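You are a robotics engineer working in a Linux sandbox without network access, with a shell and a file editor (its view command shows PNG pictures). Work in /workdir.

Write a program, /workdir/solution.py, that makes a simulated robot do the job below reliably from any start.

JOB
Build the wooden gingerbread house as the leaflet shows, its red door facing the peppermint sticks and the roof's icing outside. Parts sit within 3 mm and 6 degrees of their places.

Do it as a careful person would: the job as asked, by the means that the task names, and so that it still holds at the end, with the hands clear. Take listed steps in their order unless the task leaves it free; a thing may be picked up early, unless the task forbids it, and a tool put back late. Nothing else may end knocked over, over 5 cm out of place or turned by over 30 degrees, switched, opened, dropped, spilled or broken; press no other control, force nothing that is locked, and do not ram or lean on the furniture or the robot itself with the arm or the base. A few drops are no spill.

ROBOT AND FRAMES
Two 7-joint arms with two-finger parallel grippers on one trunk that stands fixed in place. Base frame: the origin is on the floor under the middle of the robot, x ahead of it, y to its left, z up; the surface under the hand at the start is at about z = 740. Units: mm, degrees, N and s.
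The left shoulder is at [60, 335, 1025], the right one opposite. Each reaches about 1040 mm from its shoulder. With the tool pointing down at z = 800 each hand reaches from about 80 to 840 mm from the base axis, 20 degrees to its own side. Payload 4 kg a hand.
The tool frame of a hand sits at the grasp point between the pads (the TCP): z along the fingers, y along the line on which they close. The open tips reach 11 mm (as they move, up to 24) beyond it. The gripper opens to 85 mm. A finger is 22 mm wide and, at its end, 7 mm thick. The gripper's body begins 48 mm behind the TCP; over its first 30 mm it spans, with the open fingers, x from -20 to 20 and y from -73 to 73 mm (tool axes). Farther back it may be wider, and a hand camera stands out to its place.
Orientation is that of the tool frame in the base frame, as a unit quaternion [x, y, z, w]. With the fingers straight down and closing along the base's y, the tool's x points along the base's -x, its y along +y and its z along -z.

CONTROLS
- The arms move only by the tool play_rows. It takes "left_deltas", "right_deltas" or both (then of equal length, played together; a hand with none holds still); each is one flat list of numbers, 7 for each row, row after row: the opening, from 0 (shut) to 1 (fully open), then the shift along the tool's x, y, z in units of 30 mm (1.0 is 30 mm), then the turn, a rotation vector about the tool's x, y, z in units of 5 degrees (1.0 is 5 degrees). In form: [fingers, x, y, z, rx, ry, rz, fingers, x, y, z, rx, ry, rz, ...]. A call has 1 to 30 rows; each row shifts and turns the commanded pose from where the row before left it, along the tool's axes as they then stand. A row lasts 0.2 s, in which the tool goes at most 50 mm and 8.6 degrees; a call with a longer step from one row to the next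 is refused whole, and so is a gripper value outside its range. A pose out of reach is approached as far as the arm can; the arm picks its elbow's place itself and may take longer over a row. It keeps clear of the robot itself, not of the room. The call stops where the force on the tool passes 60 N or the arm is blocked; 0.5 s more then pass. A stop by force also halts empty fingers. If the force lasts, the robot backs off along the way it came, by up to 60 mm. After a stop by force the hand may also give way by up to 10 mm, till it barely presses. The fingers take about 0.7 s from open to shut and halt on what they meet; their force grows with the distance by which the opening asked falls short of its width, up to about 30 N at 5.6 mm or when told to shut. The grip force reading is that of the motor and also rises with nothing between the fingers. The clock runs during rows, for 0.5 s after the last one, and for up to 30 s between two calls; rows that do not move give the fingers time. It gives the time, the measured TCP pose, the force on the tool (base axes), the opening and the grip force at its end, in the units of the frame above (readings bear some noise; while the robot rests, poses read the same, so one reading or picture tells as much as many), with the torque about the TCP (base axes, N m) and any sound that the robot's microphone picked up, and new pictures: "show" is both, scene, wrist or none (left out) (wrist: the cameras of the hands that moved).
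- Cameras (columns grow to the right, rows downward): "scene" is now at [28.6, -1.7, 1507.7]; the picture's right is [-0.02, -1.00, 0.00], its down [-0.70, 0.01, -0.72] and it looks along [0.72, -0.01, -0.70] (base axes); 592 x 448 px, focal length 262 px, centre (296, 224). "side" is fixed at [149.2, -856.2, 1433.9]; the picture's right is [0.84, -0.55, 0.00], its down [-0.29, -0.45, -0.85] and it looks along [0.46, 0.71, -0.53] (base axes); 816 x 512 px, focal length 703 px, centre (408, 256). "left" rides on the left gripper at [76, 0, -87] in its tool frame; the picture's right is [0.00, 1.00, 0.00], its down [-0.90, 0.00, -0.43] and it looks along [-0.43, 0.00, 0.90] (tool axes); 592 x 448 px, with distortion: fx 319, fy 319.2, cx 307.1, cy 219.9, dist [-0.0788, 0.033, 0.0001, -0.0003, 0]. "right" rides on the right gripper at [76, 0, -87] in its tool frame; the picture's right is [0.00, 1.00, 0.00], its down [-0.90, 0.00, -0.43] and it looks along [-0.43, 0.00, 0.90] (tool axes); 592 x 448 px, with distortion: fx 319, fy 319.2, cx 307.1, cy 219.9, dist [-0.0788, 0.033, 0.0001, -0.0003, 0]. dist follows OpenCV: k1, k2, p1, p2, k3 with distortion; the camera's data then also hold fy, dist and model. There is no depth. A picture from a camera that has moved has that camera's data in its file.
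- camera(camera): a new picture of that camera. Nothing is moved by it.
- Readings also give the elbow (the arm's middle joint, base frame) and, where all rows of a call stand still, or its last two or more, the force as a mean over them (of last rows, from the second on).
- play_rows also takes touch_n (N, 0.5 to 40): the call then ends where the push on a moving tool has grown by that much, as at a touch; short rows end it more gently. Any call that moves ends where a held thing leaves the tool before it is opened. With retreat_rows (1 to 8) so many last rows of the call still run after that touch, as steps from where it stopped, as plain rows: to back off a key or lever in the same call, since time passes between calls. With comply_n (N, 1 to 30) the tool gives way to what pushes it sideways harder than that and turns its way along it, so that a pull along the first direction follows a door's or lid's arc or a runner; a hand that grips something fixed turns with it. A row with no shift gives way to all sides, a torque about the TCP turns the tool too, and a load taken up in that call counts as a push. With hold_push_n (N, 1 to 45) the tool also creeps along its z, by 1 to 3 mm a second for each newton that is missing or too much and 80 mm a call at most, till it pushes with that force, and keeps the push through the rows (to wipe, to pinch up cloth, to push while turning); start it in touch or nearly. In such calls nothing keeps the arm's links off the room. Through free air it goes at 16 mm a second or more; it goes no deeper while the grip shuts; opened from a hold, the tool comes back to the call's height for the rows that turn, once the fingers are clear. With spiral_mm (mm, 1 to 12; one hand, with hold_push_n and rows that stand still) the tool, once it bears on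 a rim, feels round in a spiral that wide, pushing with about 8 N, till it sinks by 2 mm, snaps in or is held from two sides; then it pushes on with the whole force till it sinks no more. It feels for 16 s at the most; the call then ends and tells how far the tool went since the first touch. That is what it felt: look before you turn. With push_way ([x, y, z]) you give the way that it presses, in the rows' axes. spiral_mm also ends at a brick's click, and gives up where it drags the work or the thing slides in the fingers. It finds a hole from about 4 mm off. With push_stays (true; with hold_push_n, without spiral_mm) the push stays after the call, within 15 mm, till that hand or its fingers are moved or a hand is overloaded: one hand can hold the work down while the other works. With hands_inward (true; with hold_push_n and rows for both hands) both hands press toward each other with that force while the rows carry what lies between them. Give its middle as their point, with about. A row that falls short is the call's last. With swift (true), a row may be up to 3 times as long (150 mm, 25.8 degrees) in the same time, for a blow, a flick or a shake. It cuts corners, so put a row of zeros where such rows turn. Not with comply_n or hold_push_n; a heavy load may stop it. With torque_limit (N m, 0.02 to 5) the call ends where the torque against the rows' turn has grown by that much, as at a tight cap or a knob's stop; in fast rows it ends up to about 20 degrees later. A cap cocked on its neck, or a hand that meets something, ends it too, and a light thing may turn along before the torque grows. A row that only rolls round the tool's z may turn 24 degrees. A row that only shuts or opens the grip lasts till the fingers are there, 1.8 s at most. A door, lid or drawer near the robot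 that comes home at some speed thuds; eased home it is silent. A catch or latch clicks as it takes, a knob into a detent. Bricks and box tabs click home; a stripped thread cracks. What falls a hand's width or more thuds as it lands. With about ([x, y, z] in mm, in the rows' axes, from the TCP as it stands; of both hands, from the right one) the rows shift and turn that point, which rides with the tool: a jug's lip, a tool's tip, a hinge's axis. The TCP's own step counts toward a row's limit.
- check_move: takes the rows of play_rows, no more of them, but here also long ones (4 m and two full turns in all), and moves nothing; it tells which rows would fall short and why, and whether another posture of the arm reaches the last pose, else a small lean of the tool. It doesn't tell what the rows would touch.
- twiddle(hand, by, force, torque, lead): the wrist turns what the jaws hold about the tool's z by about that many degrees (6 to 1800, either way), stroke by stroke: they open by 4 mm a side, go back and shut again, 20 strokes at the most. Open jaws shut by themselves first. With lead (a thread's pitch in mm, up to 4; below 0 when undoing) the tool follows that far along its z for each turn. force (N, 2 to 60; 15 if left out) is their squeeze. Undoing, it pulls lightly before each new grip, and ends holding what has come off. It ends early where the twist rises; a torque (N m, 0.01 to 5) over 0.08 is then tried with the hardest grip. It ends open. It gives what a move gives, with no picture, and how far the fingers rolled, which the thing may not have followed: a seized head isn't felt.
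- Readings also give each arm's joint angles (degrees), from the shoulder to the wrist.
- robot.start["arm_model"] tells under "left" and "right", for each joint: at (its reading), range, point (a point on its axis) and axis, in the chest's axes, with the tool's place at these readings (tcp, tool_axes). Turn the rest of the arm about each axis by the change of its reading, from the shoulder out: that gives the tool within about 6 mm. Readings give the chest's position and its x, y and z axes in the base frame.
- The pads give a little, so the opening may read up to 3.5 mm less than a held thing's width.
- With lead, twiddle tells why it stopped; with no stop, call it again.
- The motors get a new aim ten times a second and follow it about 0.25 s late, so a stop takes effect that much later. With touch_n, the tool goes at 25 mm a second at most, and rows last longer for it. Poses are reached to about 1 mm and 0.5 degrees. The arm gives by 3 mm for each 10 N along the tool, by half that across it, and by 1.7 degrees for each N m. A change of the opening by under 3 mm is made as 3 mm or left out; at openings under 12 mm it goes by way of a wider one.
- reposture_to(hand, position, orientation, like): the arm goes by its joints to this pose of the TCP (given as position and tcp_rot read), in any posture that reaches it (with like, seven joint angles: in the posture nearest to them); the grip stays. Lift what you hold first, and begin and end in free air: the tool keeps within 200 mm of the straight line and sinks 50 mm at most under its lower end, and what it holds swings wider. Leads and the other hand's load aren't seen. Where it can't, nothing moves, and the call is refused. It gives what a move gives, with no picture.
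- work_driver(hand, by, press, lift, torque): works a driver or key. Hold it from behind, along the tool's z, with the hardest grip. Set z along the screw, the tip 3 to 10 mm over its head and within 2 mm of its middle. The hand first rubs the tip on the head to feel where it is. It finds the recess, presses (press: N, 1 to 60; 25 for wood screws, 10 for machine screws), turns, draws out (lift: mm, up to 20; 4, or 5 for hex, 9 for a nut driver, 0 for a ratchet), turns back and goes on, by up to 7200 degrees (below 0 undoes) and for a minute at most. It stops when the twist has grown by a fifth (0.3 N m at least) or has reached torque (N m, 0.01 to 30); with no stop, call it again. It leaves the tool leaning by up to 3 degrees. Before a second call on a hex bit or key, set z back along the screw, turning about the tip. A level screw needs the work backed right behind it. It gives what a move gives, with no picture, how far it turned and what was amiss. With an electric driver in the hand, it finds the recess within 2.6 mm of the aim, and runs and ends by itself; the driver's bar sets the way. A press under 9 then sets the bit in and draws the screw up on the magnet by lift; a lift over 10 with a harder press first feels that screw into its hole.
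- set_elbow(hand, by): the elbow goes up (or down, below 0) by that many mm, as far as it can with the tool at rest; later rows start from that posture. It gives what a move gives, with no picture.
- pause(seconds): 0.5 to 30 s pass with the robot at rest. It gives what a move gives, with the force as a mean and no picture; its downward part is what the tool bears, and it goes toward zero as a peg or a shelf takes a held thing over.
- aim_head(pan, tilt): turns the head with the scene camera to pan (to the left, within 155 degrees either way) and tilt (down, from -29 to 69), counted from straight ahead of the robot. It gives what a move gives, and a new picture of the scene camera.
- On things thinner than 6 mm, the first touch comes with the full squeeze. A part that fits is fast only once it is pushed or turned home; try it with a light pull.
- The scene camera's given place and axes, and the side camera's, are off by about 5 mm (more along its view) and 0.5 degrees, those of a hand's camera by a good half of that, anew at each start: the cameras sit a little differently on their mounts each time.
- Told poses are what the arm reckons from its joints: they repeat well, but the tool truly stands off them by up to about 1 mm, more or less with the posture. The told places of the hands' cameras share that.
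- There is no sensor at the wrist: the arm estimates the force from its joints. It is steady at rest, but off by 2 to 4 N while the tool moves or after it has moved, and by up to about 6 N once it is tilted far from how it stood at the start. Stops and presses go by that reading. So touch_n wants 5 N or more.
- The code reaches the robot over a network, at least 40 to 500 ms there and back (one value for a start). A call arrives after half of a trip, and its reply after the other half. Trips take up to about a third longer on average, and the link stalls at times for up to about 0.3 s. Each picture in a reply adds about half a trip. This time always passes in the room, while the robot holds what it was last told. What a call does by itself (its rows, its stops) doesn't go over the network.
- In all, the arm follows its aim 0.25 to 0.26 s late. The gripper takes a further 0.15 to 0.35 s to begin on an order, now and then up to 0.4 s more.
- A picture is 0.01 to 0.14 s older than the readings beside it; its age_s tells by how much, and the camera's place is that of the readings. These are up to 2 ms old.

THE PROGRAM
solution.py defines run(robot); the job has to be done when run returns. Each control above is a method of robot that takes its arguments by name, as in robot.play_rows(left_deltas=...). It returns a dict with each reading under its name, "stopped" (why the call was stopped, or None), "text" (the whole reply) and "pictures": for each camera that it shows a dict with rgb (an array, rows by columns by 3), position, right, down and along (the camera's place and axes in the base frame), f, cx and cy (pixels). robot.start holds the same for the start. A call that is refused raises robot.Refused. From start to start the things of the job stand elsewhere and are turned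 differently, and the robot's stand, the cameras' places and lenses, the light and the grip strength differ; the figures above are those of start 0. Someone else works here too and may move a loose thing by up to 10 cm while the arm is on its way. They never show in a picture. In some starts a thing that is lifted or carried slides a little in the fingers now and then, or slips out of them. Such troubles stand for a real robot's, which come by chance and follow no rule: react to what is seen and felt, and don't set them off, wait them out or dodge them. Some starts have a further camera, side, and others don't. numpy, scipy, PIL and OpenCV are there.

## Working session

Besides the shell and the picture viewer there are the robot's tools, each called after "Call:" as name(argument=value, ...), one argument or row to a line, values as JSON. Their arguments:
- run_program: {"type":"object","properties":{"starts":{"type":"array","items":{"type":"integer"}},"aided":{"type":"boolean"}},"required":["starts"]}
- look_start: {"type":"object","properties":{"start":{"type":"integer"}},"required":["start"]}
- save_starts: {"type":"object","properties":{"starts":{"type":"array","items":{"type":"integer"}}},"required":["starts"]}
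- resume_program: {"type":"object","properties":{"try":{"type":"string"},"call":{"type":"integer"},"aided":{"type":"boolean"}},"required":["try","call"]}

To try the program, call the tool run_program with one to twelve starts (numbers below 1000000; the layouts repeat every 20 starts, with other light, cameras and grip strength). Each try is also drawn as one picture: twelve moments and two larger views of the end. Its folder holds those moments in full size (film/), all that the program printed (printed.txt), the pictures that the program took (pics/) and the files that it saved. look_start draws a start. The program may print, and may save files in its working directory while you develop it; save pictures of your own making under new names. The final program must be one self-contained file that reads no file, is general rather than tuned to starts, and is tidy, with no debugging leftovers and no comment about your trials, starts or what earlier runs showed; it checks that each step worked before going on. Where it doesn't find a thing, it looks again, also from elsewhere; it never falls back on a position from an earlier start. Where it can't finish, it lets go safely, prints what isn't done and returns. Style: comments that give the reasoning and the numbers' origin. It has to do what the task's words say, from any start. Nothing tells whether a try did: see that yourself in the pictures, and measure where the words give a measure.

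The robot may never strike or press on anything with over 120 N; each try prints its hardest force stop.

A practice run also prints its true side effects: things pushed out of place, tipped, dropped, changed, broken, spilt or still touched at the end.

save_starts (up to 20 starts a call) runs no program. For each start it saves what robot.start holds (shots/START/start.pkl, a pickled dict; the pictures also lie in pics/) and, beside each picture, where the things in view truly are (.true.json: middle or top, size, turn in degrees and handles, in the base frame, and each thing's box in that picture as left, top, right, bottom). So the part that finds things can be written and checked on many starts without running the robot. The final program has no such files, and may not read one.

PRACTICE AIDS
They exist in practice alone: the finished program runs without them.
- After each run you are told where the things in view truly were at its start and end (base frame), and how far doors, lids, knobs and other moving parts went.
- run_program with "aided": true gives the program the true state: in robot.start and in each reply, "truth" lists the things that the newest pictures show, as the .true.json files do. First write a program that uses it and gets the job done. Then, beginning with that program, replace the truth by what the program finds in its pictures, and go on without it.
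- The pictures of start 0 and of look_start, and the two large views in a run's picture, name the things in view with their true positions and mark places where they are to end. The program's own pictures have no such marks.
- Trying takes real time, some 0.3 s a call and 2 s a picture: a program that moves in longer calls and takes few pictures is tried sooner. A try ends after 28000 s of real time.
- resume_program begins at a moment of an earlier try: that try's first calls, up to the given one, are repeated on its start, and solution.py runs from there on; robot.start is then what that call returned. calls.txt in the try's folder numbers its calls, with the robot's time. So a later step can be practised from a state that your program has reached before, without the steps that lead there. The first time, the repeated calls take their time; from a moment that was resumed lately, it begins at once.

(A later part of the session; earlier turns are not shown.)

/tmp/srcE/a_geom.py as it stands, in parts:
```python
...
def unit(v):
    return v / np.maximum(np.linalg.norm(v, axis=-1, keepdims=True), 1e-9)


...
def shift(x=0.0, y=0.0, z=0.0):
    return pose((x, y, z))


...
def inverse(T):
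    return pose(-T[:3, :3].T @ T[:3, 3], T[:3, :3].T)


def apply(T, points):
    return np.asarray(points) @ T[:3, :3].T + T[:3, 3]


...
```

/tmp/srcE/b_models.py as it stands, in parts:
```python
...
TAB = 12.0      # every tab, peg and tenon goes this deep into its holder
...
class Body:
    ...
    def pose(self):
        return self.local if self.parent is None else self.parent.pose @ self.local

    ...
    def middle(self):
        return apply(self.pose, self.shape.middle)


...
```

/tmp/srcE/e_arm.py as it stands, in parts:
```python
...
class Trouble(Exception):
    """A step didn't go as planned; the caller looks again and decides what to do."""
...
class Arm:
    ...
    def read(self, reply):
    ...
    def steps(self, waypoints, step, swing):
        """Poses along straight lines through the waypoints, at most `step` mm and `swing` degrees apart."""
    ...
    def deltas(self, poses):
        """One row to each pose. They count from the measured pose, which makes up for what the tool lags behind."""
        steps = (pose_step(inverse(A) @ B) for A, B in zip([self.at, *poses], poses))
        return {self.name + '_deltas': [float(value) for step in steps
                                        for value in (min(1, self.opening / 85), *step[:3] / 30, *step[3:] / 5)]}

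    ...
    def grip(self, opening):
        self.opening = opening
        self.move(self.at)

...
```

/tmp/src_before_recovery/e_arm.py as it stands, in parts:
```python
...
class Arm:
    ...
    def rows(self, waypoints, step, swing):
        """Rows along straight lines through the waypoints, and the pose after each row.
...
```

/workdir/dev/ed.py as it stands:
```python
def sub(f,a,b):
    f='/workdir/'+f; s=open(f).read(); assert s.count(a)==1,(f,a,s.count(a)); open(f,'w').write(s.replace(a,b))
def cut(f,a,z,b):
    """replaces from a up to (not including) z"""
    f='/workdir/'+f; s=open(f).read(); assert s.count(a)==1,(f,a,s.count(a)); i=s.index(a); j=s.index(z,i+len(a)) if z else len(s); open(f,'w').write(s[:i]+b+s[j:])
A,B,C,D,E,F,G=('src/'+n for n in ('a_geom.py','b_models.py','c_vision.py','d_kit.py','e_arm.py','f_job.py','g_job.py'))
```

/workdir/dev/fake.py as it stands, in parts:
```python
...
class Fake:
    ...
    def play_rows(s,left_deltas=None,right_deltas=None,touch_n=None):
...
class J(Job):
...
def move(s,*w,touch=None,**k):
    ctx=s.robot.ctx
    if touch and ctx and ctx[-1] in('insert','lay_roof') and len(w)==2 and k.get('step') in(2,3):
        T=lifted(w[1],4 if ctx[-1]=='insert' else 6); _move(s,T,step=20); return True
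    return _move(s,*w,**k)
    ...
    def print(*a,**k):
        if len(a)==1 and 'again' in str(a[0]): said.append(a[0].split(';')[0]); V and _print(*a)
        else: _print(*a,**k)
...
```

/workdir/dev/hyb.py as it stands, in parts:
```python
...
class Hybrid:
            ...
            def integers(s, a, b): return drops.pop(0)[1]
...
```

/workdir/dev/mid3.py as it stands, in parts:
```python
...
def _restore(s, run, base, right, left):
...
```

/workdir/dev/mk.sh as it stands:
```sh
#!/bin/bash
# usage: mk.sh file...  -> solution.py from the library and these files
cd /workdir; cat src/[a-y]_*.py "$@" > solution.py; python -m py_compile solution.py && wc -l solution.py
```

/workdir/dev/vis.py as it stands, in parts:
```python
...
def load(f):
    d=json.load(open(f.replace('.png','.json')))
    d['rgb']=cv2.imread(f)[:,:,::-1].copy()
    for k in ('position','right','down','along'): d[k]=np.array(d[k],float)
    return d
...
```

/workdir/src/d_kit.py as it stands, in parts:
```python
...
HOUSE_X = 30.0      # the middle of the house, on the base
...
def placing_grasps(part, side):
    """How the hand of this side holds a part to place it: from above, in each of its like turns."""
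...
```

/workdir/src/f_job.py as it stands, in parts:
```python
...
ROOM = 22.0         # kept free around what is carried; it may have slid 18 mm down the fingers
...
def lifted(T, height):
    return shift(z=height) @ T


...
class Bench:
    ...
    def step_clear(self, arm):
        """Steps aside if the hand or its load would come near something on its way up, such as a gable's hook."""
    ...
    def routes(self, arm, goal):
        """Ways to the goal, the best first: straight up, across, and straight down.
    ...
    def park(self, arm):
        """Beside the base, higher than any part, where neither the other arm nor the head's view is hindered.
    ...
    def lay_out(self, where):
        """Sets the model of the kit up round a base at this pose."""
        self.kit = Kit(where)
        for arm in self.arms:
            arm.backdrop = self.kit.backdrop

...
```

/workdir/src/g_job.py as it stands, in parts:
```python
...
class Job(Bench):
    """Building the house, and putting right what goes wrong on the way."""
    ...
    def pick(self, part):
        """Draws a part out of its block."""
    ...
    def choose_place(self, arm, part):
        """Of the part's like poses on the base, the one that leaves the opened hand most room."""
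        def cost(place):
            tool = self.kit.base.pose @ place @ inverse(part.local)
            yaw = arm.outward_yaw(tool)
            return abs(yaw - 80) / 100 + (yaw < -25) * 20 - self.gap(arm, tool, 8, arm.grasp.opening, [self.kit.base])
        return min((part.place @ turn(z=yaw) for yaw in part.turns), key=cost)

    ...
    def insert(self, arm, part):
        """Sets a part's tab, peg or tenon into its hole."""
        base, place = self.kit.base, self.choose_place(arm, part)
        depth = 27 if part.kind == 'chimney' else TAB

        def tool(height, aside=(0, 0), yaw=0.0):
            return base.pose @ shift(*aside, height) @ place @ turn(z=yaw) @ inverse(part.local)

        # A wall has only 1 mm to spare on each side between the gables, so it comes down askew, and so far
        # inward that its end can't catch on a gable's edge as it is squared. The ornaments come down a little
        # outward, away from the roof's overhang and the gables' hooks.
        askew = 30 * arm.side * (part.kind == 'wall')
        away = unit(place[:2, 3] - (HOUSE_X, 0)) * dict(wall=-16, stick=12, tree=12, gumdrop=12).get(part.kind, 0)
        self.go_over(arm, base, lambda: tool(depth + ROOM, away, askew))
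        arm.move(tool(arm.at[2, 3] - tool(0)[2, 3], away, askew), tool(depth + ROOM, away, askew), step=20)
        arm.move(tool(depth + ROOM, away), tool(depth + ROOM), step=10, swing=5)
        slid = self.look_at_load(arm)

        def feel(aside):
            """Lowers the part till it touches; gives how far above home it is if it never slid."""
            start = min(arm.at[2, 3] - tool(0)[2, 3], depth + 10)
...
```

```bash
cd /workdir; awk '/insert .*(stick|gumdrop|tree|chimney)/{p=1;print} p&&/move/{print substr($0,1,90)} /look_at_load/{p=0}' runs/054_start183/log.txt | head -60; cat dev/fake.py | head -70
```

```text
[240 405] insert right chimney
[242 410]    move right   at [479.09  99.69 981.56] err [ 0.37 -0.94 -0.4 ] 0.02 w 30.8 q 
[245 414]    move right   at [478.42 100.79 982.33] err [-0.47  0.17  0.35] 0.10 w 30.8 q 
[246 415]    move right   at [478.42 100.79 982.53] err [-0.47  0.17  0.55] 0.10 w 30.8 q 
[263 441] insert right left stick
[265 446]    move right   at [384.54 136.79 921.74] err [ 0.48 -0.46 -0.36] 0.40 w 12.0 q 
[268 449]    move right   at [382.71 138.03 856.85] err [-0.97  0.6   0.17] 0.21 w 12.0 q 
[269 451]    move right   at [395.61 133.33 856.75] err [0.84 0.49 0.07] 0.42 w 12.0 q [ 3
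[292 488] insert right right stick
[294 492]    move right   at [382.93  64.32 937.2 ] err [-0.86  0.16  0.39] 0.30 w 12.0 q 
[297 496]    move right   at [383.88  64.18 856.36] err [ 0.26  0.04 -0.25] 0.27 w 12.0 q 
[298 497]    move right   at [394.88  68.08 856.16] err [ 0.19 -0.68 -0.46] 0.46 w 12.0 q 
[323 537] insert left left tree
[325 541]    move left   at [420.39 209.11 926.13] err [-0.61 -0.23 -1.19] 0.17 w 6.0 q [-
[328 544]    move left   at [421.54 208.69 866.89] err [ 0.53 -0.29  0.39] 0.17 w 6.0 q [ 
[329 546]    move left   at [426.73 198.89 866.69] err [0.08 0.5  0.2 ] 0.17 w 6.0 q [ -6 
[355 584] insert left right tree
[358 593]    move left   at [420.18  -9.02 950.99] err [-1.03 -0.68  0.12] 0.12 w 6.0 q [ 
[361 596]    move left   at [421.24  -8.43 865.79] err [ 0.06 -0.28 -1.  ] 0.29 w 6.0 q [ 
[362 598]    move left   at [426.66   2.76 867.89] err [-0.15  0.31  1.09] 0.39 w 6.0 q [ 
[388 637] insert right red gumdrop
[391 646]    move right   at [358.78 190.19 837.76] err [-1.05  0.44 -0.37] 0.19 w 20.0 q 
[394 649]    move right   at [359.76 189.69 837.78] err [-0.14 -0.11 -0.21] 0.23 w 20.0 q 
[395 651]    move right   at [369.76 182.79 837.88] err [ 0.28  0.22 -0.11] 0.20 w 20.0 q 
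[418 686] insert right yellow gumdrop
[420 690]    move right   at [351.   100.36 837.22] err [-1.93 -0.14 -0.66] 0.22 w 20.0 q 
[423 693]    move right   at [352.01 100.44 837.59] err [-0.69 -0.14 -0.29] 0.28 w 20.0 q 
[424 694]    move right   at [364.91 100.24 838.69] err [ 0.21 -0.35  0.81] 0.23 w 20.0 q 
[447 732] insert right green gumdrop
[449 736]    move right   at [359.01  12.57 838.25] err [-0.51 -0.05  0.32] 0.18 w 20.0 q 
[452 739]    move right   at [358.68  12.66 838.04] err [-0.71  0.13  0.12] 0.35 w 20.0 q 
[453 741]    move right   at [369.28  19.76 837.34] err [ 0.32 -0.   -0.58] 0.26 w 20.0 q 
"""Offline kinematic stand-in: python dev/fake.py SRCDIR seed0 seed1 [plain]"""
import glob,pickle,sys,time,os,collections
os.environ['OMP_NUM_THREADS']='1'; os.environ['OPENBLAS_NUM_THREADS']='1'
SRC=sys.argv[1]
for f in sorted(glob.glob(SRC+'/[a-y]_*.py')): exec(compile(open(f).read(),f,'exec'),globals())
np.set_printoptions(suppress=True, precision=0, linewidth=200)
V=os.environ.get('V')
START=pickle.load(open('/workdir/shots/0/start.pkl','rb'))
class Fake:
    class Refused(Exception): pass
    def __init__(s):
        s.start=START; s.kin={n:Arm(s,n) for n in('left','right')}
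        s.q={n:s.kin[n].joints.copy() for n in s.kin}; s.w=dict(left=85.,right=85.); s.between=dict(left=0,right=0)
        s.ev=collections.Counter(); s.calls=collections.Counter(); s.rows=0; s.job=None; s.ctx=[]
        s.lo,s.hi=np.transpose(s.kin['left'].model['range'])
    def reply(s,stopped=None,text=''):
        r=dict(stopped=stopped,text=text)
        for n,a in s.kin.items():
            T=a.linkage(s.q[n])[2]
            r[n+'_position']=T[:3,3]; r[n+'_tcp_rot']=Rotation.from_matrix(T[:3,:3]).as_quat(); r[n+'_grip_width']=s.w[n]; r[n+'_joint angles']=s.q[n].copy()
        return r
    def solve(s,n,q,goal,it=4,pull=None):
        a=s.kin[n]; hit=False
        for _ in range(it):
            p,ax,T=a.linkage(q)
            miss=(pose_step(inverse(T)@goal).reshape(2,3)@T[:3,:3].T).ravel()
            J=np.c_[np.radians(np.cross(ax,T[:3,3]-p)),ax].T
            free=np.ones(7,bool); dq=np.zeros(7)
            for k in range(3):
                Jf=J[:,free]; rest=miss-J[:,~free]@dq[~free]
                dq[free]=Jf.T@np.linalg.solve(Jf@Jf.T+np.eye(6)*(1e-4 if free.all() else 0.02),rest)
                if pull is not None: dq+=(np.eye(7)-np.linalg.pinv(J)@J)@(pull-q)*0.5
                dq*=min(1,15/max(abs(dq).max(),1e-9))
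                out=((q+dq>s.hi)|(q+dq<s.lo))&free
                if not out.any(): break
                hit=True; dq[out]=(np.clip(q+dq,s.lo,s.hi)-q)[out]; free&=~out
            q=np.clip(q+dq,s.lo,s.hi)
            if abs(dq).max()<0.05: break
        return q,hit,apart(a.linkage(q)[2],goal)
    def note(s,what,n):
        s.ev[what]+=1
        if V: print('     !',what,n,'/'.join(s.ctx),s.q[n])
    def play_rows(s,left_deltas=None,right_deltas=None,touch_n=None):
        s.calls['play']+=1
        n='left' if left_deltas else 'right'; rows=np.reshape(left_deltas or right_deltas,(-1,7)); a=s.kin[n]
        T=a.linkage(s.q[n])[2]; ev=set(); was=s.q[n].copy()
        for r in rows:
            if np.linalg.norm(r[1:4])*30>50 or np.linalg.norm(r[4:])*5>8.6: raise s.Refused('row too long')
        for r in rows:
            s.rows+=1
            T=T@step_pose(np.r_[r[1:4]*30,r[4:]*5]); s.q[n],hit,(mm,dg)=s.solve(n,s.q[n],T)
            s.w[n]=max(r[0]*85,s.between[n]) if r[0]*85<s.w[n] else r[0]*85
            if r[0]*85>s.between[n]: s.between[n]=0 if s.job is None or getattr(s.job,n).load is None and 'take' not in s.ctx else s.between[n]
            if hit: ev.add('limit')
            if s.q[n][5]<0<=was[5]: ev.add('flip')
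            if s.q[n][1]<-10<=was[1]: ev.add('shoulder')
            b=s.job.kit.backdrop
            if b.shape.heights(apply(inverse(b.pose),a.linkage(s.q[n])[0][3:4]))[0]<58: ev.add('WALL')
            if mm>15 or dg>5: ev.add('short'); break
        for e in ev: s.note(e,n)
        return s.reply()
    def check_move(s,left_deltas=None,right_deltas=None):
        s.calls['check']+=1
        n='left' if left_deltas else 'right'; rows=np.reshape(left_deltas or right_deltas,(-1,7)); a=s.kin[n]
        q=s.q[n]; T=a.linkage(q)[2]
        for r in rows:
            step=np.r_[r[1:4]*30,r[4:]*5]; k=int(max(np.linalg.norm(step[:3])/60,np.linalg.norm(step[3:])/15))+1
            for j in range(1,k+1): q,hit,(mm,dg)=s.solve(n,q,T@step_pose(step*j/k),3 if j<k else 10)
            T=T@step_pose(step)
            if mm>5 or dg>3:
```

```bash
cd /workdir; cat > dev/t70.py <<'EOF'
"""Offline: carry heights of the ornaments for several `away` distances."""
import glob,pickle,sys
for f in sorted(glob.glob('/workdir/src/[a-y]_*.py')): exec(compile(open(f).read(),f,'exec'),globals())
np.set_printoptions(suppress=True, precision=0, linewidth=220)
class R:
    start=pickle.load(open('/workdir/shots/0/start.pkl','rb'))
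job=Job(R()); job.lay_out(shift(449,0,774)); base=job.kit.base
for part in job.kit.parts:
    if part.kind in ('stick','tree','gumdrop'):
        arm=job.left if part.middle[1]>0 else job.right
        g=placing_grasps(part,arm.side)[0]
        arm.hand.local=lifted(part.pose@g.pose,TAB+8); arm.width=g.width; arm.opening=0
        part.parent,part.local,part.state=arm.hand,inverse(g.pose),'held'; arm.load,arm.grasp=part,g
        place=job.choose_place(arm,part)
        for d in map(float,sys.argv[1:]):
            away=unit(place[:2,3]-(HOUSE_X,0))*d
            goal=base.pose@shift(*away,TAB+ROOM)@place@inverse(part.local)
            r=job.routes(arm,goal)[0]
            P=np.array([apply(inverse(base.pose)@T@part.local,(0,0,-TAB)) for T in r])
            print('%-14s %2d x min %4.0f  z mean %3.0f'%(part.name,d,P[:,0].min(),P[:-1,2].mean()),P[:,2])
        arm.load=None
    part.parent,part.local,part.state=base,part.place,'placed'
EOF
python dev/t70.py 12 20 28 36; grep -n "def snow_base" -A14 src/b_models.py
```

```text
left stick     12 x min  -83  z mean  34 [22. 22. 22. 22. 22. 22. 22. 29. 29. 29. 29. 29. 87. 87. 22.]
left stick     20 x min  -87  z mean  22 [22. 22. 22. 22. 22. 22. 22. 22. 22. 22. 22. 22. 22. 22. 22.]
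left stick     28 x min  -92  z mean  22 [22. 22. 22. 22. 22. 22. 22. 22. 22. 22. 22. 22. 22. 22. 22.]
left stick     36 x min  -97  z mean  22 [22. 22. 22. 22. 22. 22. 22. 22. 22. 22. 22. 22. 22. 22. 22.]
right stick    12 x min  -58  z mean  43 [ 22.  22.  22.  22.  22.  22.  22.  22.  22.  23.  64. 102. 102. 102.  22.]
right stick    20 x min  -65  z mean  34 [22. 22. 22. 22. 22. 22. 22. 22. 22. 22. 52. 68. 68. 68. 22.]
right stick    28 x min  -73  z mean  22 [22. 22. 22. 22. 22. 22. 22. 22. 22. 22. 22. 22. 22. 22. 22.]
right stick    36 x min  -80  z mean  23 [22. 22. 22. 22. 22. 27. 27. 27. 22. 22. 22. 22. 22. 22. 22.]
left tree      12 x min  -90  z mean  42 [22. 22. 22. 22. 83. 83. 22.]
left tree      20 x min  -90  z mean  22 [22. 22. 22. 22. 22. 22. 22.]
left tree      28 x min  -90  z mean  22 [22. 22. 22. 22. 22. 22. 22.]
left tree      36 x min  -90  z mean  22 [22. 22. 22. 22. 22. 22.]
right tree     12 x min -122  z mean  44 [ 22.  22.  22.  22.  22.  22.  22.  22.  22.  22.  22.  22.  22.  22.  22.  22.  22.  22.  42.  79.  80. 114. 114. 114. 109. 101.  22.]
right tree     20 x min -124  z mean  42 [ 22.  22.  22.  22.  22.  22.  22.  22.  22.  22.  22.  22.  22.  22.  22.  22.  22.  22.  28.  78.  78.  99. 103. 103. 103.  89.  22.]
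right tree     28 x min -127  z mean  37 [22. 22. 22. 22. 22. 22. 22. 22. 22. 22. 22. 22. 22. 22. 22. 22. 22. 22. 22. 61. 61. 61. 91. 91. 91. 82. 22.]
right tree     36 x min -129  z mean  28 [22. 22. 22. 22. 22. 22. 22. 22. 22. 22. 22. 22. 22. 22. 22. 22. 22. 22. 22. 61. 61. 61. 61. 25. 22. 22. 22.]
red gumdrop    12 x min  -90  z mean  47 [35. 40. 40. 40. 40. 40. 40. 40. 40. 50. 72. 72. 72. 56. 49. 49. 22. 22.]
red gumdrop    20 x min  -92  z mean  39 [35. 40. 40. 40. 40. 40. 40. 40. 40. 46. 56. 56. 56. 25. 22. 22. 22. 22.]
red gumdrop    28 x min  -98  z mean  36 [35. 40. 40. 40. 40. 40. 40. 40. 40. 40. 45. 45. 45. 27. 22. 22. 22. 22. 22.]
red gumdrop    36 x min -105  z mean  34 [35. 40. 40. 40. 40. 40. 40. 38. 38. 38. 38. 38. 38. 22. 22. 22. 22. 22. 22.]
yellow gumdrop 12 x min  -92  z mean  22 [22. 22. 22. 22. 22. 22. 22. 22. 22. 22. 22. 22. 22. 22. 22.]
yellow gumdrop 20 x min -100  z mean  22 [22. 22. 22. 22. 22. 22. 22. 22. 22. 22. 22. 22. 22. 22. 22.]
yellow gumdrop 28 x min -108  z mean  22 [22. 22. 22. 22. 22. 22. 22. 22. 22. 22. 22. 22. 22. 22. 22.]
yellow gumdrop 36 x min -116  z mean  22 [22. 22. 22. 22. 22. 22. 22. 22. 22. 22. 22. 22. 22. 22. 22.]
green gumdrop  12 x min  -90  z mean  22 [22. 22. 22. 22. 22. 22. 22. 22. 22. 22. 22. 22. 22. 22. 22. 22. 22.]
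green gumdrop  20 x min  -93  z mean  22 [22. 22. 22. 22. 22. 22. 22. 22. 22. 22. 22. 22. 22. 22. 22. 22. 22.]
green gumdrop  28 x min  -98  z mean  22 [22. 22. 22. 22. 22. 22. 22. 22. 22. 22. 22. 22. 22. 22. 22. 22. 22.]
green gumdrop  36 x min -105  z mean  22 [22. 22. 22. 22. 22. 22. 22. 22. 22. 22. 22. 22. 22. 22. 22. 22. 22.]
263:def snow_base():
264-    """Each hole is 0.8 mm wider than what goes into it."""
265-    holes = [slot(75, 0, 6.8, 60.8), slot(-15, 0, 6.8, 60.8), circle(-80, 0, 4.4)]
266-    for side in (1, -1):
267-        holes += [slot(30, 50 * side, 44.8, 6.8), slot(-22, 98 * side, 6.8, 16.8),
268-                  circle(-47, 32 * side, 6.4), circle(-76, 80 * side, 4.4)]
269-    # It is 20 mm thick, but the lowest 2 mm are lost in shadow.
270-    return Shape([box('snow', (-100, 100), (-125, 125), (-18, 0))], [Print(2, 0, *(('hole', h) for h in holes))], 2)
271-
272-
273-def slotted_block(holes):
274-    return Shape([box('oak', (-125, 125), (-78, 78), (-18, 0))], [Print(2, 0, *(('slot', h) for h in holes))], 2)
275-
276-
277-def link(a, b, thickness, width):
```

```bash
cd /workdir; python dev/t70.py 22 24 26 | grep -v -E "yellow|green"; ls runs/055_start219/pics | grep png | head -12 | tr '\n' ' '; cat dev/drop3.py | head -40
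```

```text
left stick     22 x min  -89  z mean  22 [22. 22. 22. 22. 22. 22. 22. 22. 22. 22. 22. 22. 22. 22. 22.]
left stick     24 x min  -90  z mean  22 [22. 22. 22. 22. 22. 22. 22. 22. 22. 22. 22. 22. 22. 22. 22.]
left stick     26 x min  -91  z mean  22 [22. 22. 22. 22. 22. 22. 22. 22. 22. 22. 22. 22. 22. 22. 22.]
right stick    22 x min  -67  z mean  29 [22. 22. 22. 22. 22. 22. 22. 22. 22. 22. 52. 52. 52. 22. 22.]
right stick    24 x min  -69  z mean  22 [22. 22. 22. 22. 22. 22. 22. 22. 22. 22. 22. 22. 22. 22. 22.]
right stick    26 x min  -71  z mean  22 [22. 22. 22. 22. 22. 22. 22. 22. 22. 22. 22. 22. 22. 22. 22.]
left tree      22 x min  -90  z mean  22 [22. 22. 22. 22. 22. 22. 22.]
left tree      24 x min  -90  z mean  22 [22. 22. 22. 22. 22. 22. 22.]
left tree      26 x min  -90  z mean  22 [22. 22. 22. 22. 22. 22. 22.]
right tree     22 x min -125  z mean  40 [ 22.  22.  22.  22.  22.  22.  22.  22.  22.  22.  22.  22.  22.  22.  22.  22.  22.  22.  24.  67.  68.  99. 102. 102. 102.  89.  22.]
right tree     24 x min -126  z mean  39 [22. 22. 22. 22. 22. 22. 22. 22. 22. 22. 22. 22. 22. 22. 22. 22. 22. 22. 22. 67. 68. 95. 95. 95. 95. 85. 22.]
right tree     26 x min -126  z mean  37 [22. 22. 22. 22. 22. 22. 22. 22. 22. 22. 22. 22. 22. 22. 22. 22. 22. 22. 22. 61. 61. 61. 91. 91. 91. 85. 22.]
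red gumdrop    22 x min  -94  z mean  38 [38. 40. 40. 40. 40. 40. 40. 40. 40. 45. 52. 52. 52. 22. 22. 22. 22. 22.]
red gumdrop    24 x min  -95  z mean  37 [38. 40. 40. 40. 40. 40. 40. 40. 40. 44. 49. 49. 49. 22. 22. 22. 22. 22.]
red gumdrop    26 x min  -97  z mean  36 [38. 40. 40. 40. 40. 40. 40. 40. 40. 41. 41. 41. 40. 22. 22. 22. 22. 22.]
000_left.png 000_right.png 000_scene.png 000_side.png 014_right.png 019_right.png 024_right.png 029_right.png 037_left.png 042_left.png 047_left.png 052_left.png 
# ======== dev only: practice drops
RNG = np.random.default_rng(int(time.time() * 1e6) % 2 ** 32)
DROP = set()
_travel = Job.travel
def _travel2(s, arm, goal, stay_high=False):
    if arm.load and arm.load.name in DROP:
        DROP.discard(arm.load.name)
        w = s.routes(arm, goal)[0][:-1]
        k = int(RNG.integers(1, len(w)))
        poses = arm.steps(w[:k + 1], 22, 7.5)
        if len(poses) > 25: arm.move(*poses[:-25], step=23); poses = poses[-25:]
        d = arm.deltas(poses); rows = d[arm.name + '_deltas']
        for r in range(max(0, len(rows) - 21), len(rows), 7): rows[r] = (arm.grasp.width + 8) / 85
        part = arm.load; arm.load = None
        arm.read(s.robot.play_rows(**d))
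        arm.grip(arm.grasp.width + 12)
        part.put(part.pose, None); part.state = 'lost'
        log('PRACTICE DROP', part.name, k, len(w), part.middle - s.kit.base.pose[:3, 3])
        raise Trouble('practice drop')
    return _travel(s, arm, goal, stay_high)
Job.travel = _travel2
_names = [p.name for p in Kit(np.eye(4)).parts]
DROP.update([*RNG.choice(_names[:-3], 2, replace=False), *RNG.choice(_names[-3:], 2, replace=False)])
print('practice drops:', ', '.join(n for n in _names if n in DROP))
```

```bash
cd /workdir; cat > /tmp/e.py <<'EOF'
exec(open('/workdir/dev/ed.py').read())
sub(G, """The ornaments come down a little
        # outward, away from the roof's overhang and the gables' hooks.
""", """The ornaments come from farther
        # out, where they need not rise over the roof's overhang: a round one that falls from up there rolls far.
""")
sub(G, "dict(wall=-16, stick=12, tree=12, gumdrop=12)", "dict(wall=-16, stick=26, tree=26, gumdrop=12)")
EOF
python /tmp/e.py
cat > dev/drop4.py <<'EOF'

# ======== dev only: drops each round part somewhere on its way and tells where it ends
import json, time
RNG = np.random.default_rng(int(time.time() * 1e6) % 2 ** 32)
exec(open('/workdir/dev/mid3.py').read().split('def _prepare')[0])
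def run(robot):
    s = Job(robot)
    _restore(s, '055_start219', (399, -100, 774), (14, 19, 24, 29), (37, 42, 47, 52))
    for p in s.kit.parts[:7]: p.parent, p.local, p.state = s.kit.base, p.place, 'placed'
    _travel = s.travel
    where = {}
    def travel(arm, goal, stay_high=False):
        if not arm.load: return _travel(arm, goal, stay_high)
        s.step_clear(arm)
        w = s.routes(arm, goal)[0][:-1]
        k = int(RNG.integers(len(w) // 3, len(w)))
        poses = arm.steps(w[:k + 1], 22, 7.5)
        if len(poses) > 25: arm.move(*poses[:-25], step=23); poses = poses[-25:]
        d = arm.deltas(poses); rows = d[arm.name + '_deltas']
        for r in range(max(0, len(rows) - 21), len(rows), 7): rows[r] = (arm.grasp.width + 8) / 85
        part = arm.load; arm.load = None
        arm.read(s.robot.play_rows(**d))
        arm.grip(arm.grasp.width + 12)
        where[part.name] = (apply(part.pose, (0, 0, -TAB)) - s.kit.base.pose[:3, 3]).round().tolist()
        part.parent, part.local, part.state = s.kit.base, part.place, 'placed'
        arm.move(lifted(arm.at, 120))
        raise Trouble('drop')
    s.travel = travel
    for p in s.kit.parts[7:]:
        if p.is_round:
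            try:
                s.pick(p); s.insert(s.right, p)
            except Trouble as e:
                if str(e) != 'drop': print(p.name, e)
    s.park(s.right)
    print(where)
EOF
dev/mk.sh dev/drop4.py
```

```text
2180 solution.py
```

Call:
resume_program(
  try="055_start219",
  call=231,
)

```text
start 219: the program ran to its end; ended at 501 s after 75 calls; force stops 0; side effects: none; picture: runs/057_start219/film.png
truly, at the start (base frame, mm): door gable middle [462.0, 150.0, 825.0], turned -90.0 degrees; window gable middle [514.0, 150.0, 825.0], turned -90.0 degrees; side wall panel middle [414.0, 150.0, 799.0], turned -90.0 degrees; side wall panel middle [364.0, 150.0, 799.0], turned -90.0 degrees; roof panel middle [517.0, -350.0, 801.0], turned -90.0 degrees; roof panel middle [467.0, -350.0, 801.0], turned -90.0 degrees; chimney middle [404.0, -350.0, 792.0], turned -90.0 degrees; fir tree middle [309.0, 190.0, 802.0], turned -90.0 degrees; fir tree middle [309.0, 110.0, 802.0], turned -90.0 degrees; peppermint stick middle [364.0, -295.0, 790.0], turned -90.0 degrees; peppermint stick middle [364.0, -405.0, 790.0], turned -90.0 degrees; red gumdrop middle [309.0, -405.0, 777.0], turned -90.0 degrees; yellow gumdrop middle [309.0, -295.0, 777.0], turned -90.0 degrees; green gumdrop middle [309.0, -350.0, 777.0], turned -90.0 degrees; slotted block middle [409.0, 150.0, 763.0], turned -90.0 degrees; slotted block middle [409.0, -350.0, 763.0], turned -90.0 degrees
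truly, at the end (base frame, mm): door gable middle [382.0, -100.0, 827.0], turned -90.0 degrees; window gable middle [474.0, -100.0, 827.0], turned -90.0 degrees; side wall panel middle [429.0, -150.0, 801.0], turned -180.0 degrees; side wall panel middle [429.0, -50.0, 801.0], turned 180.0 degrees; roof panel middle [430.0, -67.0, 865.0], turned 180.0 degrees; roof panel middle [428.0, -133.0, 865.0], turned 0.0 degrees; chimney middle [429.0, -100.0, 902.0], turned -90.0 degrees; fir tree middle [309.0, 190.0, 802.0], turned -90.0 degrees; fir tree middle [309.0, 110.0, 802.0], turned -90.0 degrees; peppermint stick middle [319.0, -178.0, 780.0], turned 8.0 degrees; peppermint stick middle [359.0, -374.0, 802.0], turned -80.0 degrees; red gumdrop middle [314.0, -250.0, 765.0], turned -6.0 degrees; yellow gumdrop middle [255.0, -246.0, 765.0], turned -36.0 degrees; green gumdrop middle [384.0, -256.0, 764.0], turned -59.0 degrees; slotted block middle [409.0, -350.0, 763.0], turned -90.0 degrees; slotted block middle [409.0, 150.0, 763.0], turned -90.0 degrees
{'left stick': [-91.0, -72.0, 22.0], 'right stick': [-47.0, -223.0, 22.0], 'red gumdrop': [-89.0, -109.0, 44.0], 'yellow gumdrop': [-92.0, -60.0, 22.0], 'green gumdrop': [-87.0, -109.0, 22.0]}
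```

Call:
resume_program(
  try="055_start219",
  call=231,
)

```text
start 219: the program ran to its end; ended at 506 s after 75 calls; force stops 0; side effects: house yellow drop on the floor; picture: runs/058_start219/film.png
truly, at the start (base frame, mm): door gable middle [462.0, 150.0, 825.0], turned -90.0 degrees; window gable middle [514.0, 150.0, 825.0], turned -90.0 degrees; side wall panel middle [414.0, 150.0, 799.0], turned -90.0 degrees; side wall panel middle [364.0, 150.0, 799.0], turned -90.0 degrees; roof panel middle [517.0, -350.0, 801.0], turned -90.0 degrees; roof panel middle [467.0, -350.0, 801.0], turned -90.0 degrees; chimney middle [404.0, -350.0, 792.0], turned -90.0 degrees; fir tree middle [309.0, 190.0, 802.0], turned -90.0 degrees; fir tree middle [309.0, 110.0, 802.0], turned -90.0 degrees; peppermint stick middle [364.0, -295.0, 790.0], turned -90.0 degrees; peppermint stick middle [364.0, -405.0, 790.0], turned -90.0 degrees; red gumdrop middle [309.0, -405.0, 777.0], turned -90.0 degrees; yellow gumdrop middle [309.0, -295.0, 777.0], turned -90.0 degrees; green gumdrop middle [309.0, -350.0, 777.0], turned -90.0 degrees; slotted block middle [409.0, 150.0, 763.0], turned -90.0 degrees; slotted block middle [409.0, -350.0, 763.0], turned -90.0 degrees
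truly, at the end (base frame, mm): door gable middle [382.0, -100.0, 827.0], turned -90.0 degrees; window gable middle [474.0, -100.0, 827.0], turned -90.0 degrees; side wall panel middle [429.0, -50.0, 801.0], turned 180.0 degrees; roof panel middle [430.0, -67.0, 865.0], turned 180.0 degrees; roof panel middle [428.0, -133.0, 865.0], turned 0.0 degrees; chimney middle [429.0, -100.0, 902.0], turned -90.0 degrees; fir tree middle [309.0, 190.0, 802.0], turned -90.0 degrees; fir tree middle [309.0, 110.0, 802.0], turned -90.0 degrees; peppermint stick middle [326.0, -90.0, 780.0], turned -24.0 degrees; peppermint stick middle [254.0, -193.0, 760.0], turned 156.0 degrees; red gumdrop middle [341.0, -249.0, 765.0], turned -114.0 degrees; yellow gumdrop middle [184.0, -187.0, 11.0], turned 49.0 degrees; green gumdrop middle [314.0, -222.0, 790.0], turned -9.0 degrees; slotted block middle [409.0, 150.0, 763.0], turned -90.0 degrees; slotted block middle [409.0, -350.0, 763.0], turned -90.0 degrees; gingerbread house leaflet middle [745.0, -375.0, 873.0], turned -88.0 degrees
{'left stick': [-78.0, 23.0, 22.0], 'right stick': [-72.0, -42.0, 23.0], 'red gumdrop': [-88.0, -109.0, 45.0], 'yellow gumdrop': [-92.0, -104.0, 21.0], 'green gumdrop': [-87.0, -109.0, 22.0]}
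```

Call:
resume_program(
  try="055_start219",
  call=231,
)

```text
start 219: the program ran to its end; ended at 500 s after 75 calls; force stops 0; side effects: house red drop on the floor; picture: runs/059_start219/film.png
truly, at the start (base frame, mm): door gable middle [462.0, 150.0, 825.0], turned -90.0 degrees; window gable middle [514.0, 150.0, 825.0], turned -90.0 degrees; side wall panel middle [414.0, 150.0, 799.0], turned -90.0 degrees; side wall panel middle [364.0, 150.0, 799.0], turned -90.0 degrees; roof panel middle [517.0, -350.0, 801.0], turned -90.0 degrees; roof panel middle [467.0, -350.0, 801.0], turned -90.0 degrees; chimney middle [404.0, -350.0, 792.0], turned -90.0 degrees; fir tree middle [309.0, 190.0, 802.0], turned -90.0 degrees; fir tree middle [309.0, 110.0, 802.0], turned -90.0 degrees; peppermint stick middle [364.0, -295.0, 790.0], turned -90.0 degrees; peppermint stick middle [364.0, -405.0, 790.0], turned -90.0 degrees; red gumdrop middle [309.0, -405.0, 777.0], turned -90.0 degrees; yellow gumdrop middle [309.0, -295.0, 777.0], turned -90.0 degrees; green gumdrop middle [309.0, -350.0, 777.0], turned -90.0 degrees; slotted block middle [409.0, 150.0, 763.0], turned -90.0 degrees; slotted block middle [409.0, -350.0, 763.0], turned -90.0 degrees
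truly, at the end (base frame, mm): door gable middle [382.0, -100.0, 827.0], turned -90.0 degrees; window gable middle [474.0, -100.0, 827.0], turned -90.0 degrees; side wall panel middle [429.0, -50.0, 801.0], turned 180.0 degrees; roof panel middle [430.0, -67.0, 865.0], turned 180.0 degrees; roof panel middle [428.0, -133.0, 865.0], turned 0.0 degrees; chimney middle [429.0, -100.0, 902.0], turned -90.0 degrees; fir tree middle [309.0, 190.0, 802.0], turned -90.0 degrees; fir tree middle [309.0, 110.0, 802.0], turned -90.0 degrees; peppermint stick middle [326.0, -107.0, 780.0], turned -24.0 degrees; peppermint stick middle [373.0, -321.0, 778.0], turned -172.0 degrees; red gumdrop middle [119.0, -212.0, 11.0], turned 161.0 degrees; yellow gumdrop middle [307.0, -158.0, 790.0], turned -35.0 degrees; green gumdrop middle [311.0, -246.0, 765.0], turned 19.0 degrees; slotted block middle [409.0, -349.0, 763.0], turned -90.0 degrees; slotted block middle [409.0, 150.0, 763.0], turned -90.0 degrees; gingerbread house leaflet middle [745.0, -375.0, 873.0], turned -88.0 degrees
{'left stick': [-82.0, 3.0, 21.0], 'right stick': [-51.0, -202.0, 22.0], 'red gumdrop': [-90.0, -183.0, 39.0], 'yellow gumdrop': [-92.0, -30.0, 21.0], 'green gumdrop': [-90.0, -184.0, 21.0]}
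```

Call:
resume_program(
  try="055_start219",
  call=231,
)

```text
start 219: the program ran to its end; ended at 500 s after 72 calls; force stops 0; side effects: none; picture: runs/060_start219/film.png
truly, at the start (base frame, mm): door gable middle [462.0, 150.0, 825.0], turned -90.0 degrees; window gable middle [514.0, 150.0, 825.0], turned -90.0 degrees; side wall panel middle [414.0, 150.0, 799.0], turned -90.0 degrees; side wall panel middle [364.0, 150.0, 799.0], turned -90.0 degrees; roof panel middle [517.0, -350.0, 801.0], turned -90.0 degrees; roof panel middle [467.0, -350.0, 801.0], turned -90.0 degrees; chimney middle [404.0, -350.0, 792.0], turned -90.0 degrees; fir tree middle [309.0, 190.0, 802.0], turned -90.0 degrees; fir tree middle [309.0, 110.0, 802.0], turned -90.0 degrees; peppermint stick middle [364.0, -295.0, 790.0], turned -90.0 degrees; peppermint stick middle [364.0, -405.0, 790.0], turned -90.0 degrees; red gumdrop middle [309.0, -405.0, 777.0], turned -90.0 degrees; yellow gumdrop middle [309.0, -295.0, 777.0], turned -90.0 degrees; green gumdrop middle [309.0, -350.0, 777.0], turned -90.0 degrees; slotted block middle [409.0, 150.0, 763.0], turned -90.0 degrees; slotted block middle [409.0, -350.0, 763.0], turned -90.0 degrees
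truly, at the end (base frame, mm): door gable middle [382.0, -100.0, 827.0], turned -90.0 degrees; window gable middle [474.0, -100.0, 827.0], turned -90.0 degrees; side wall panel middle [429.0, -50.0, 801.0], turned 180.0 degrees; roof panel middle [430.0, -67.0, 865.0], turned 180.0 degrees; roof panel middle [428.0, -133.0, 865.0], turned 0.0 degrees; chimney middle [429.0, -100.0, 902.0], turned -90.0 degrees; fir tree middle [309.0, 190.0, 802.0], turned -90.0 degrees; fir tree middle [309.0, 110.0, 802.0], turned -90.0 degrees; peppermint stick middle [344.0, -81.0, 780.0], turned -52.0 degrees; peppermint stick middle [357.0, -349.0, 802.0], turned -71.0 degrees; red gumdrop middle [306.0, -64.0, 785.0], turned 17.0 degrees; yellow gumdrop middle [366.0, -146.0, 785.0], turned -24.0 degrees; green gumdrop middle [309.0, -350.0, 777.0], turned -90.0 degrees; slotted block middle [409.0, -350.0, 763.0], turned -90.0 degrees; slotted block middle [409.0, 150.0, 763.0], turned -90.0 degrees; gingerbread house leaflet middle [745.0, -375.0, 873.0], turned -88.0 degrees
green gumdrop the fingers did not get hold of the green gumdrop
{'left stick': [-73.0, 42.0, 22.0], 'right stick': [-50.0, -203.0, 22.0], 'red gumdrop': [-88.0, 38.0, 70.0], 'yellow gumdrop': [-93.0, 0.0, 21.0]}
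```

Call:
resume_program(
  try="055_start219",
  call=231,
)

```text
start 219: the program ran to its end; ended at 502 s after 75 calls; force stops 0; side effects: none; picture: runs/061_start219/film.png
truly, at the start (base frame, mm): door gable middle [462.0, 150.0, 825.0], turned -90.0 degrees; window gable middle [514.0, 150.0, 825.0], turned -90.0 degrees; side wall panel middle [414.0, 150.0, 799.0], turned -90.0 degrees; side wall panel middle [364.0, 150.0, 799.0], turned -90.0 degrees; roof panel middle [517.0, -350.0, 801.0], turned -90.0 degrees; roof panel middle [467.0, -350.0, 801.0], turned -90.0 degrees; chimney middle [404.0, -350.0, 792.0], turned -90.0 degrees; fir tree middle [309.0, 190.0, 802.0], turned -90.0 degrees; fir tree middle [309.0, 110.0, 802.0], turned -90.0 degrees; peppermint stick middle [364.0, -295.0, 790.0], turned -90.0 degrees; peppermint stick middle [364.0, -405.0, 790.0], turned -90.0 degrees; red gumdrop middle [309.0, -405.0, 777.0], turned -90.0 degrees; yellow gumdrop middle [309.0, -295.0, 777.0], turned -90.0 degrees; green gumdrop middle [309.0, -350.0, 777.0], turned -90.0 degrees; slotted block middle [409.0, 150.0, 763.0], turned -90.0 degrees; slotted block middle [409.0, -350.0, 763.0], turned -90.0 degrees
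truly, at the end (base frame, mm): door gable middle [382.0, -100.0, 827.0], turned -90.0 degrees; window gable middle [474.0, -100.0, 827.0], turned -90.0 degrees; side wall panel middle [429.0, -50.0, 801.0], turned 180.0 degrees; roof panel middle [430.0, -67.0, 865.0], turned 180.0 degrees; roof panel middle [428.0, -133.0, 865.0], turned 0.0 degrees; chimney middle [429.0, -100.0, 902.0], turned -90.0 degrees; fir tree middle [309.0, 190.0, 802.0], turned -90.0 degrees; fir tree middle [309.0, 110.0, 802.0], turned -90.0 degrees; peppermint stick middle [309.0, -246.0, 760.0], turned -129.0 degrees; peppermint stick middle [346.0, -249.0, 760.0], turned 65.0 degrees; red gumdrop middle [355.0, -358.0, 783.0], turned -93.0 degrees; yellow gumdrop middle [267.0, -310.0, 765.0], turned 82.0 degrees; green gumdrop middle [316.0, -181.0, 790.0], turned -12.0 degrees; slotted block middle [409.0, 150.0, 763.0], turned -90.0 degrees; slotted block middle [409.0, -350.0, 763.0], turned -90.0 degrees; gingerbread house leaflet middle [745.0, -375.0, 873.0], turned -88.0 degrees
{'left stick': [-76.0, -125.0, 22.0], 'right stick': [-63.0, -102.0, 22.0], 'red gumdrop': [-88.0, -183.0, 39.0], 'yellow gumdrop': [-92.0, -104.0, 22.0], 'green gumdrop': [-87.0, -98.0, 21.0]}
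```

```bash
cd /workdir; dev/mk.sh; awk 'length>120' solution.py; diff keep/solution_055.py solution.py; cp solution.py keep/solution_062.py; rm -rf keep/src_062; cp -r src keep/src_062
```

```text
2144 solution.py
1921,1922c1921,1922
<         # inward that its end can't catch on a gable's edge as it is squared. The ornaments come down a little
<         # outward, away from the roof's overhang and the gables' hooks.
---
>         # inward that its end can't catch on a gable's edge as it is squared. The ornaments come from farther
>         # out, where they need not rise over the roof's overhang: a round one that falls from up there rolls far.
1924c1924
<         away = unit(place[:2, 3] - (HOUSE_X, 0)) * dict(wall=-16, stick=12, tree=12, gumdrop=12).get(part.kind, 0)
---
>         away = unit(place[:2, 3] - (HOUSE_X, 0)) * dict(wall=-16, stick=26, tree=26, gumdrop=12).get(part.kind, 0)
```

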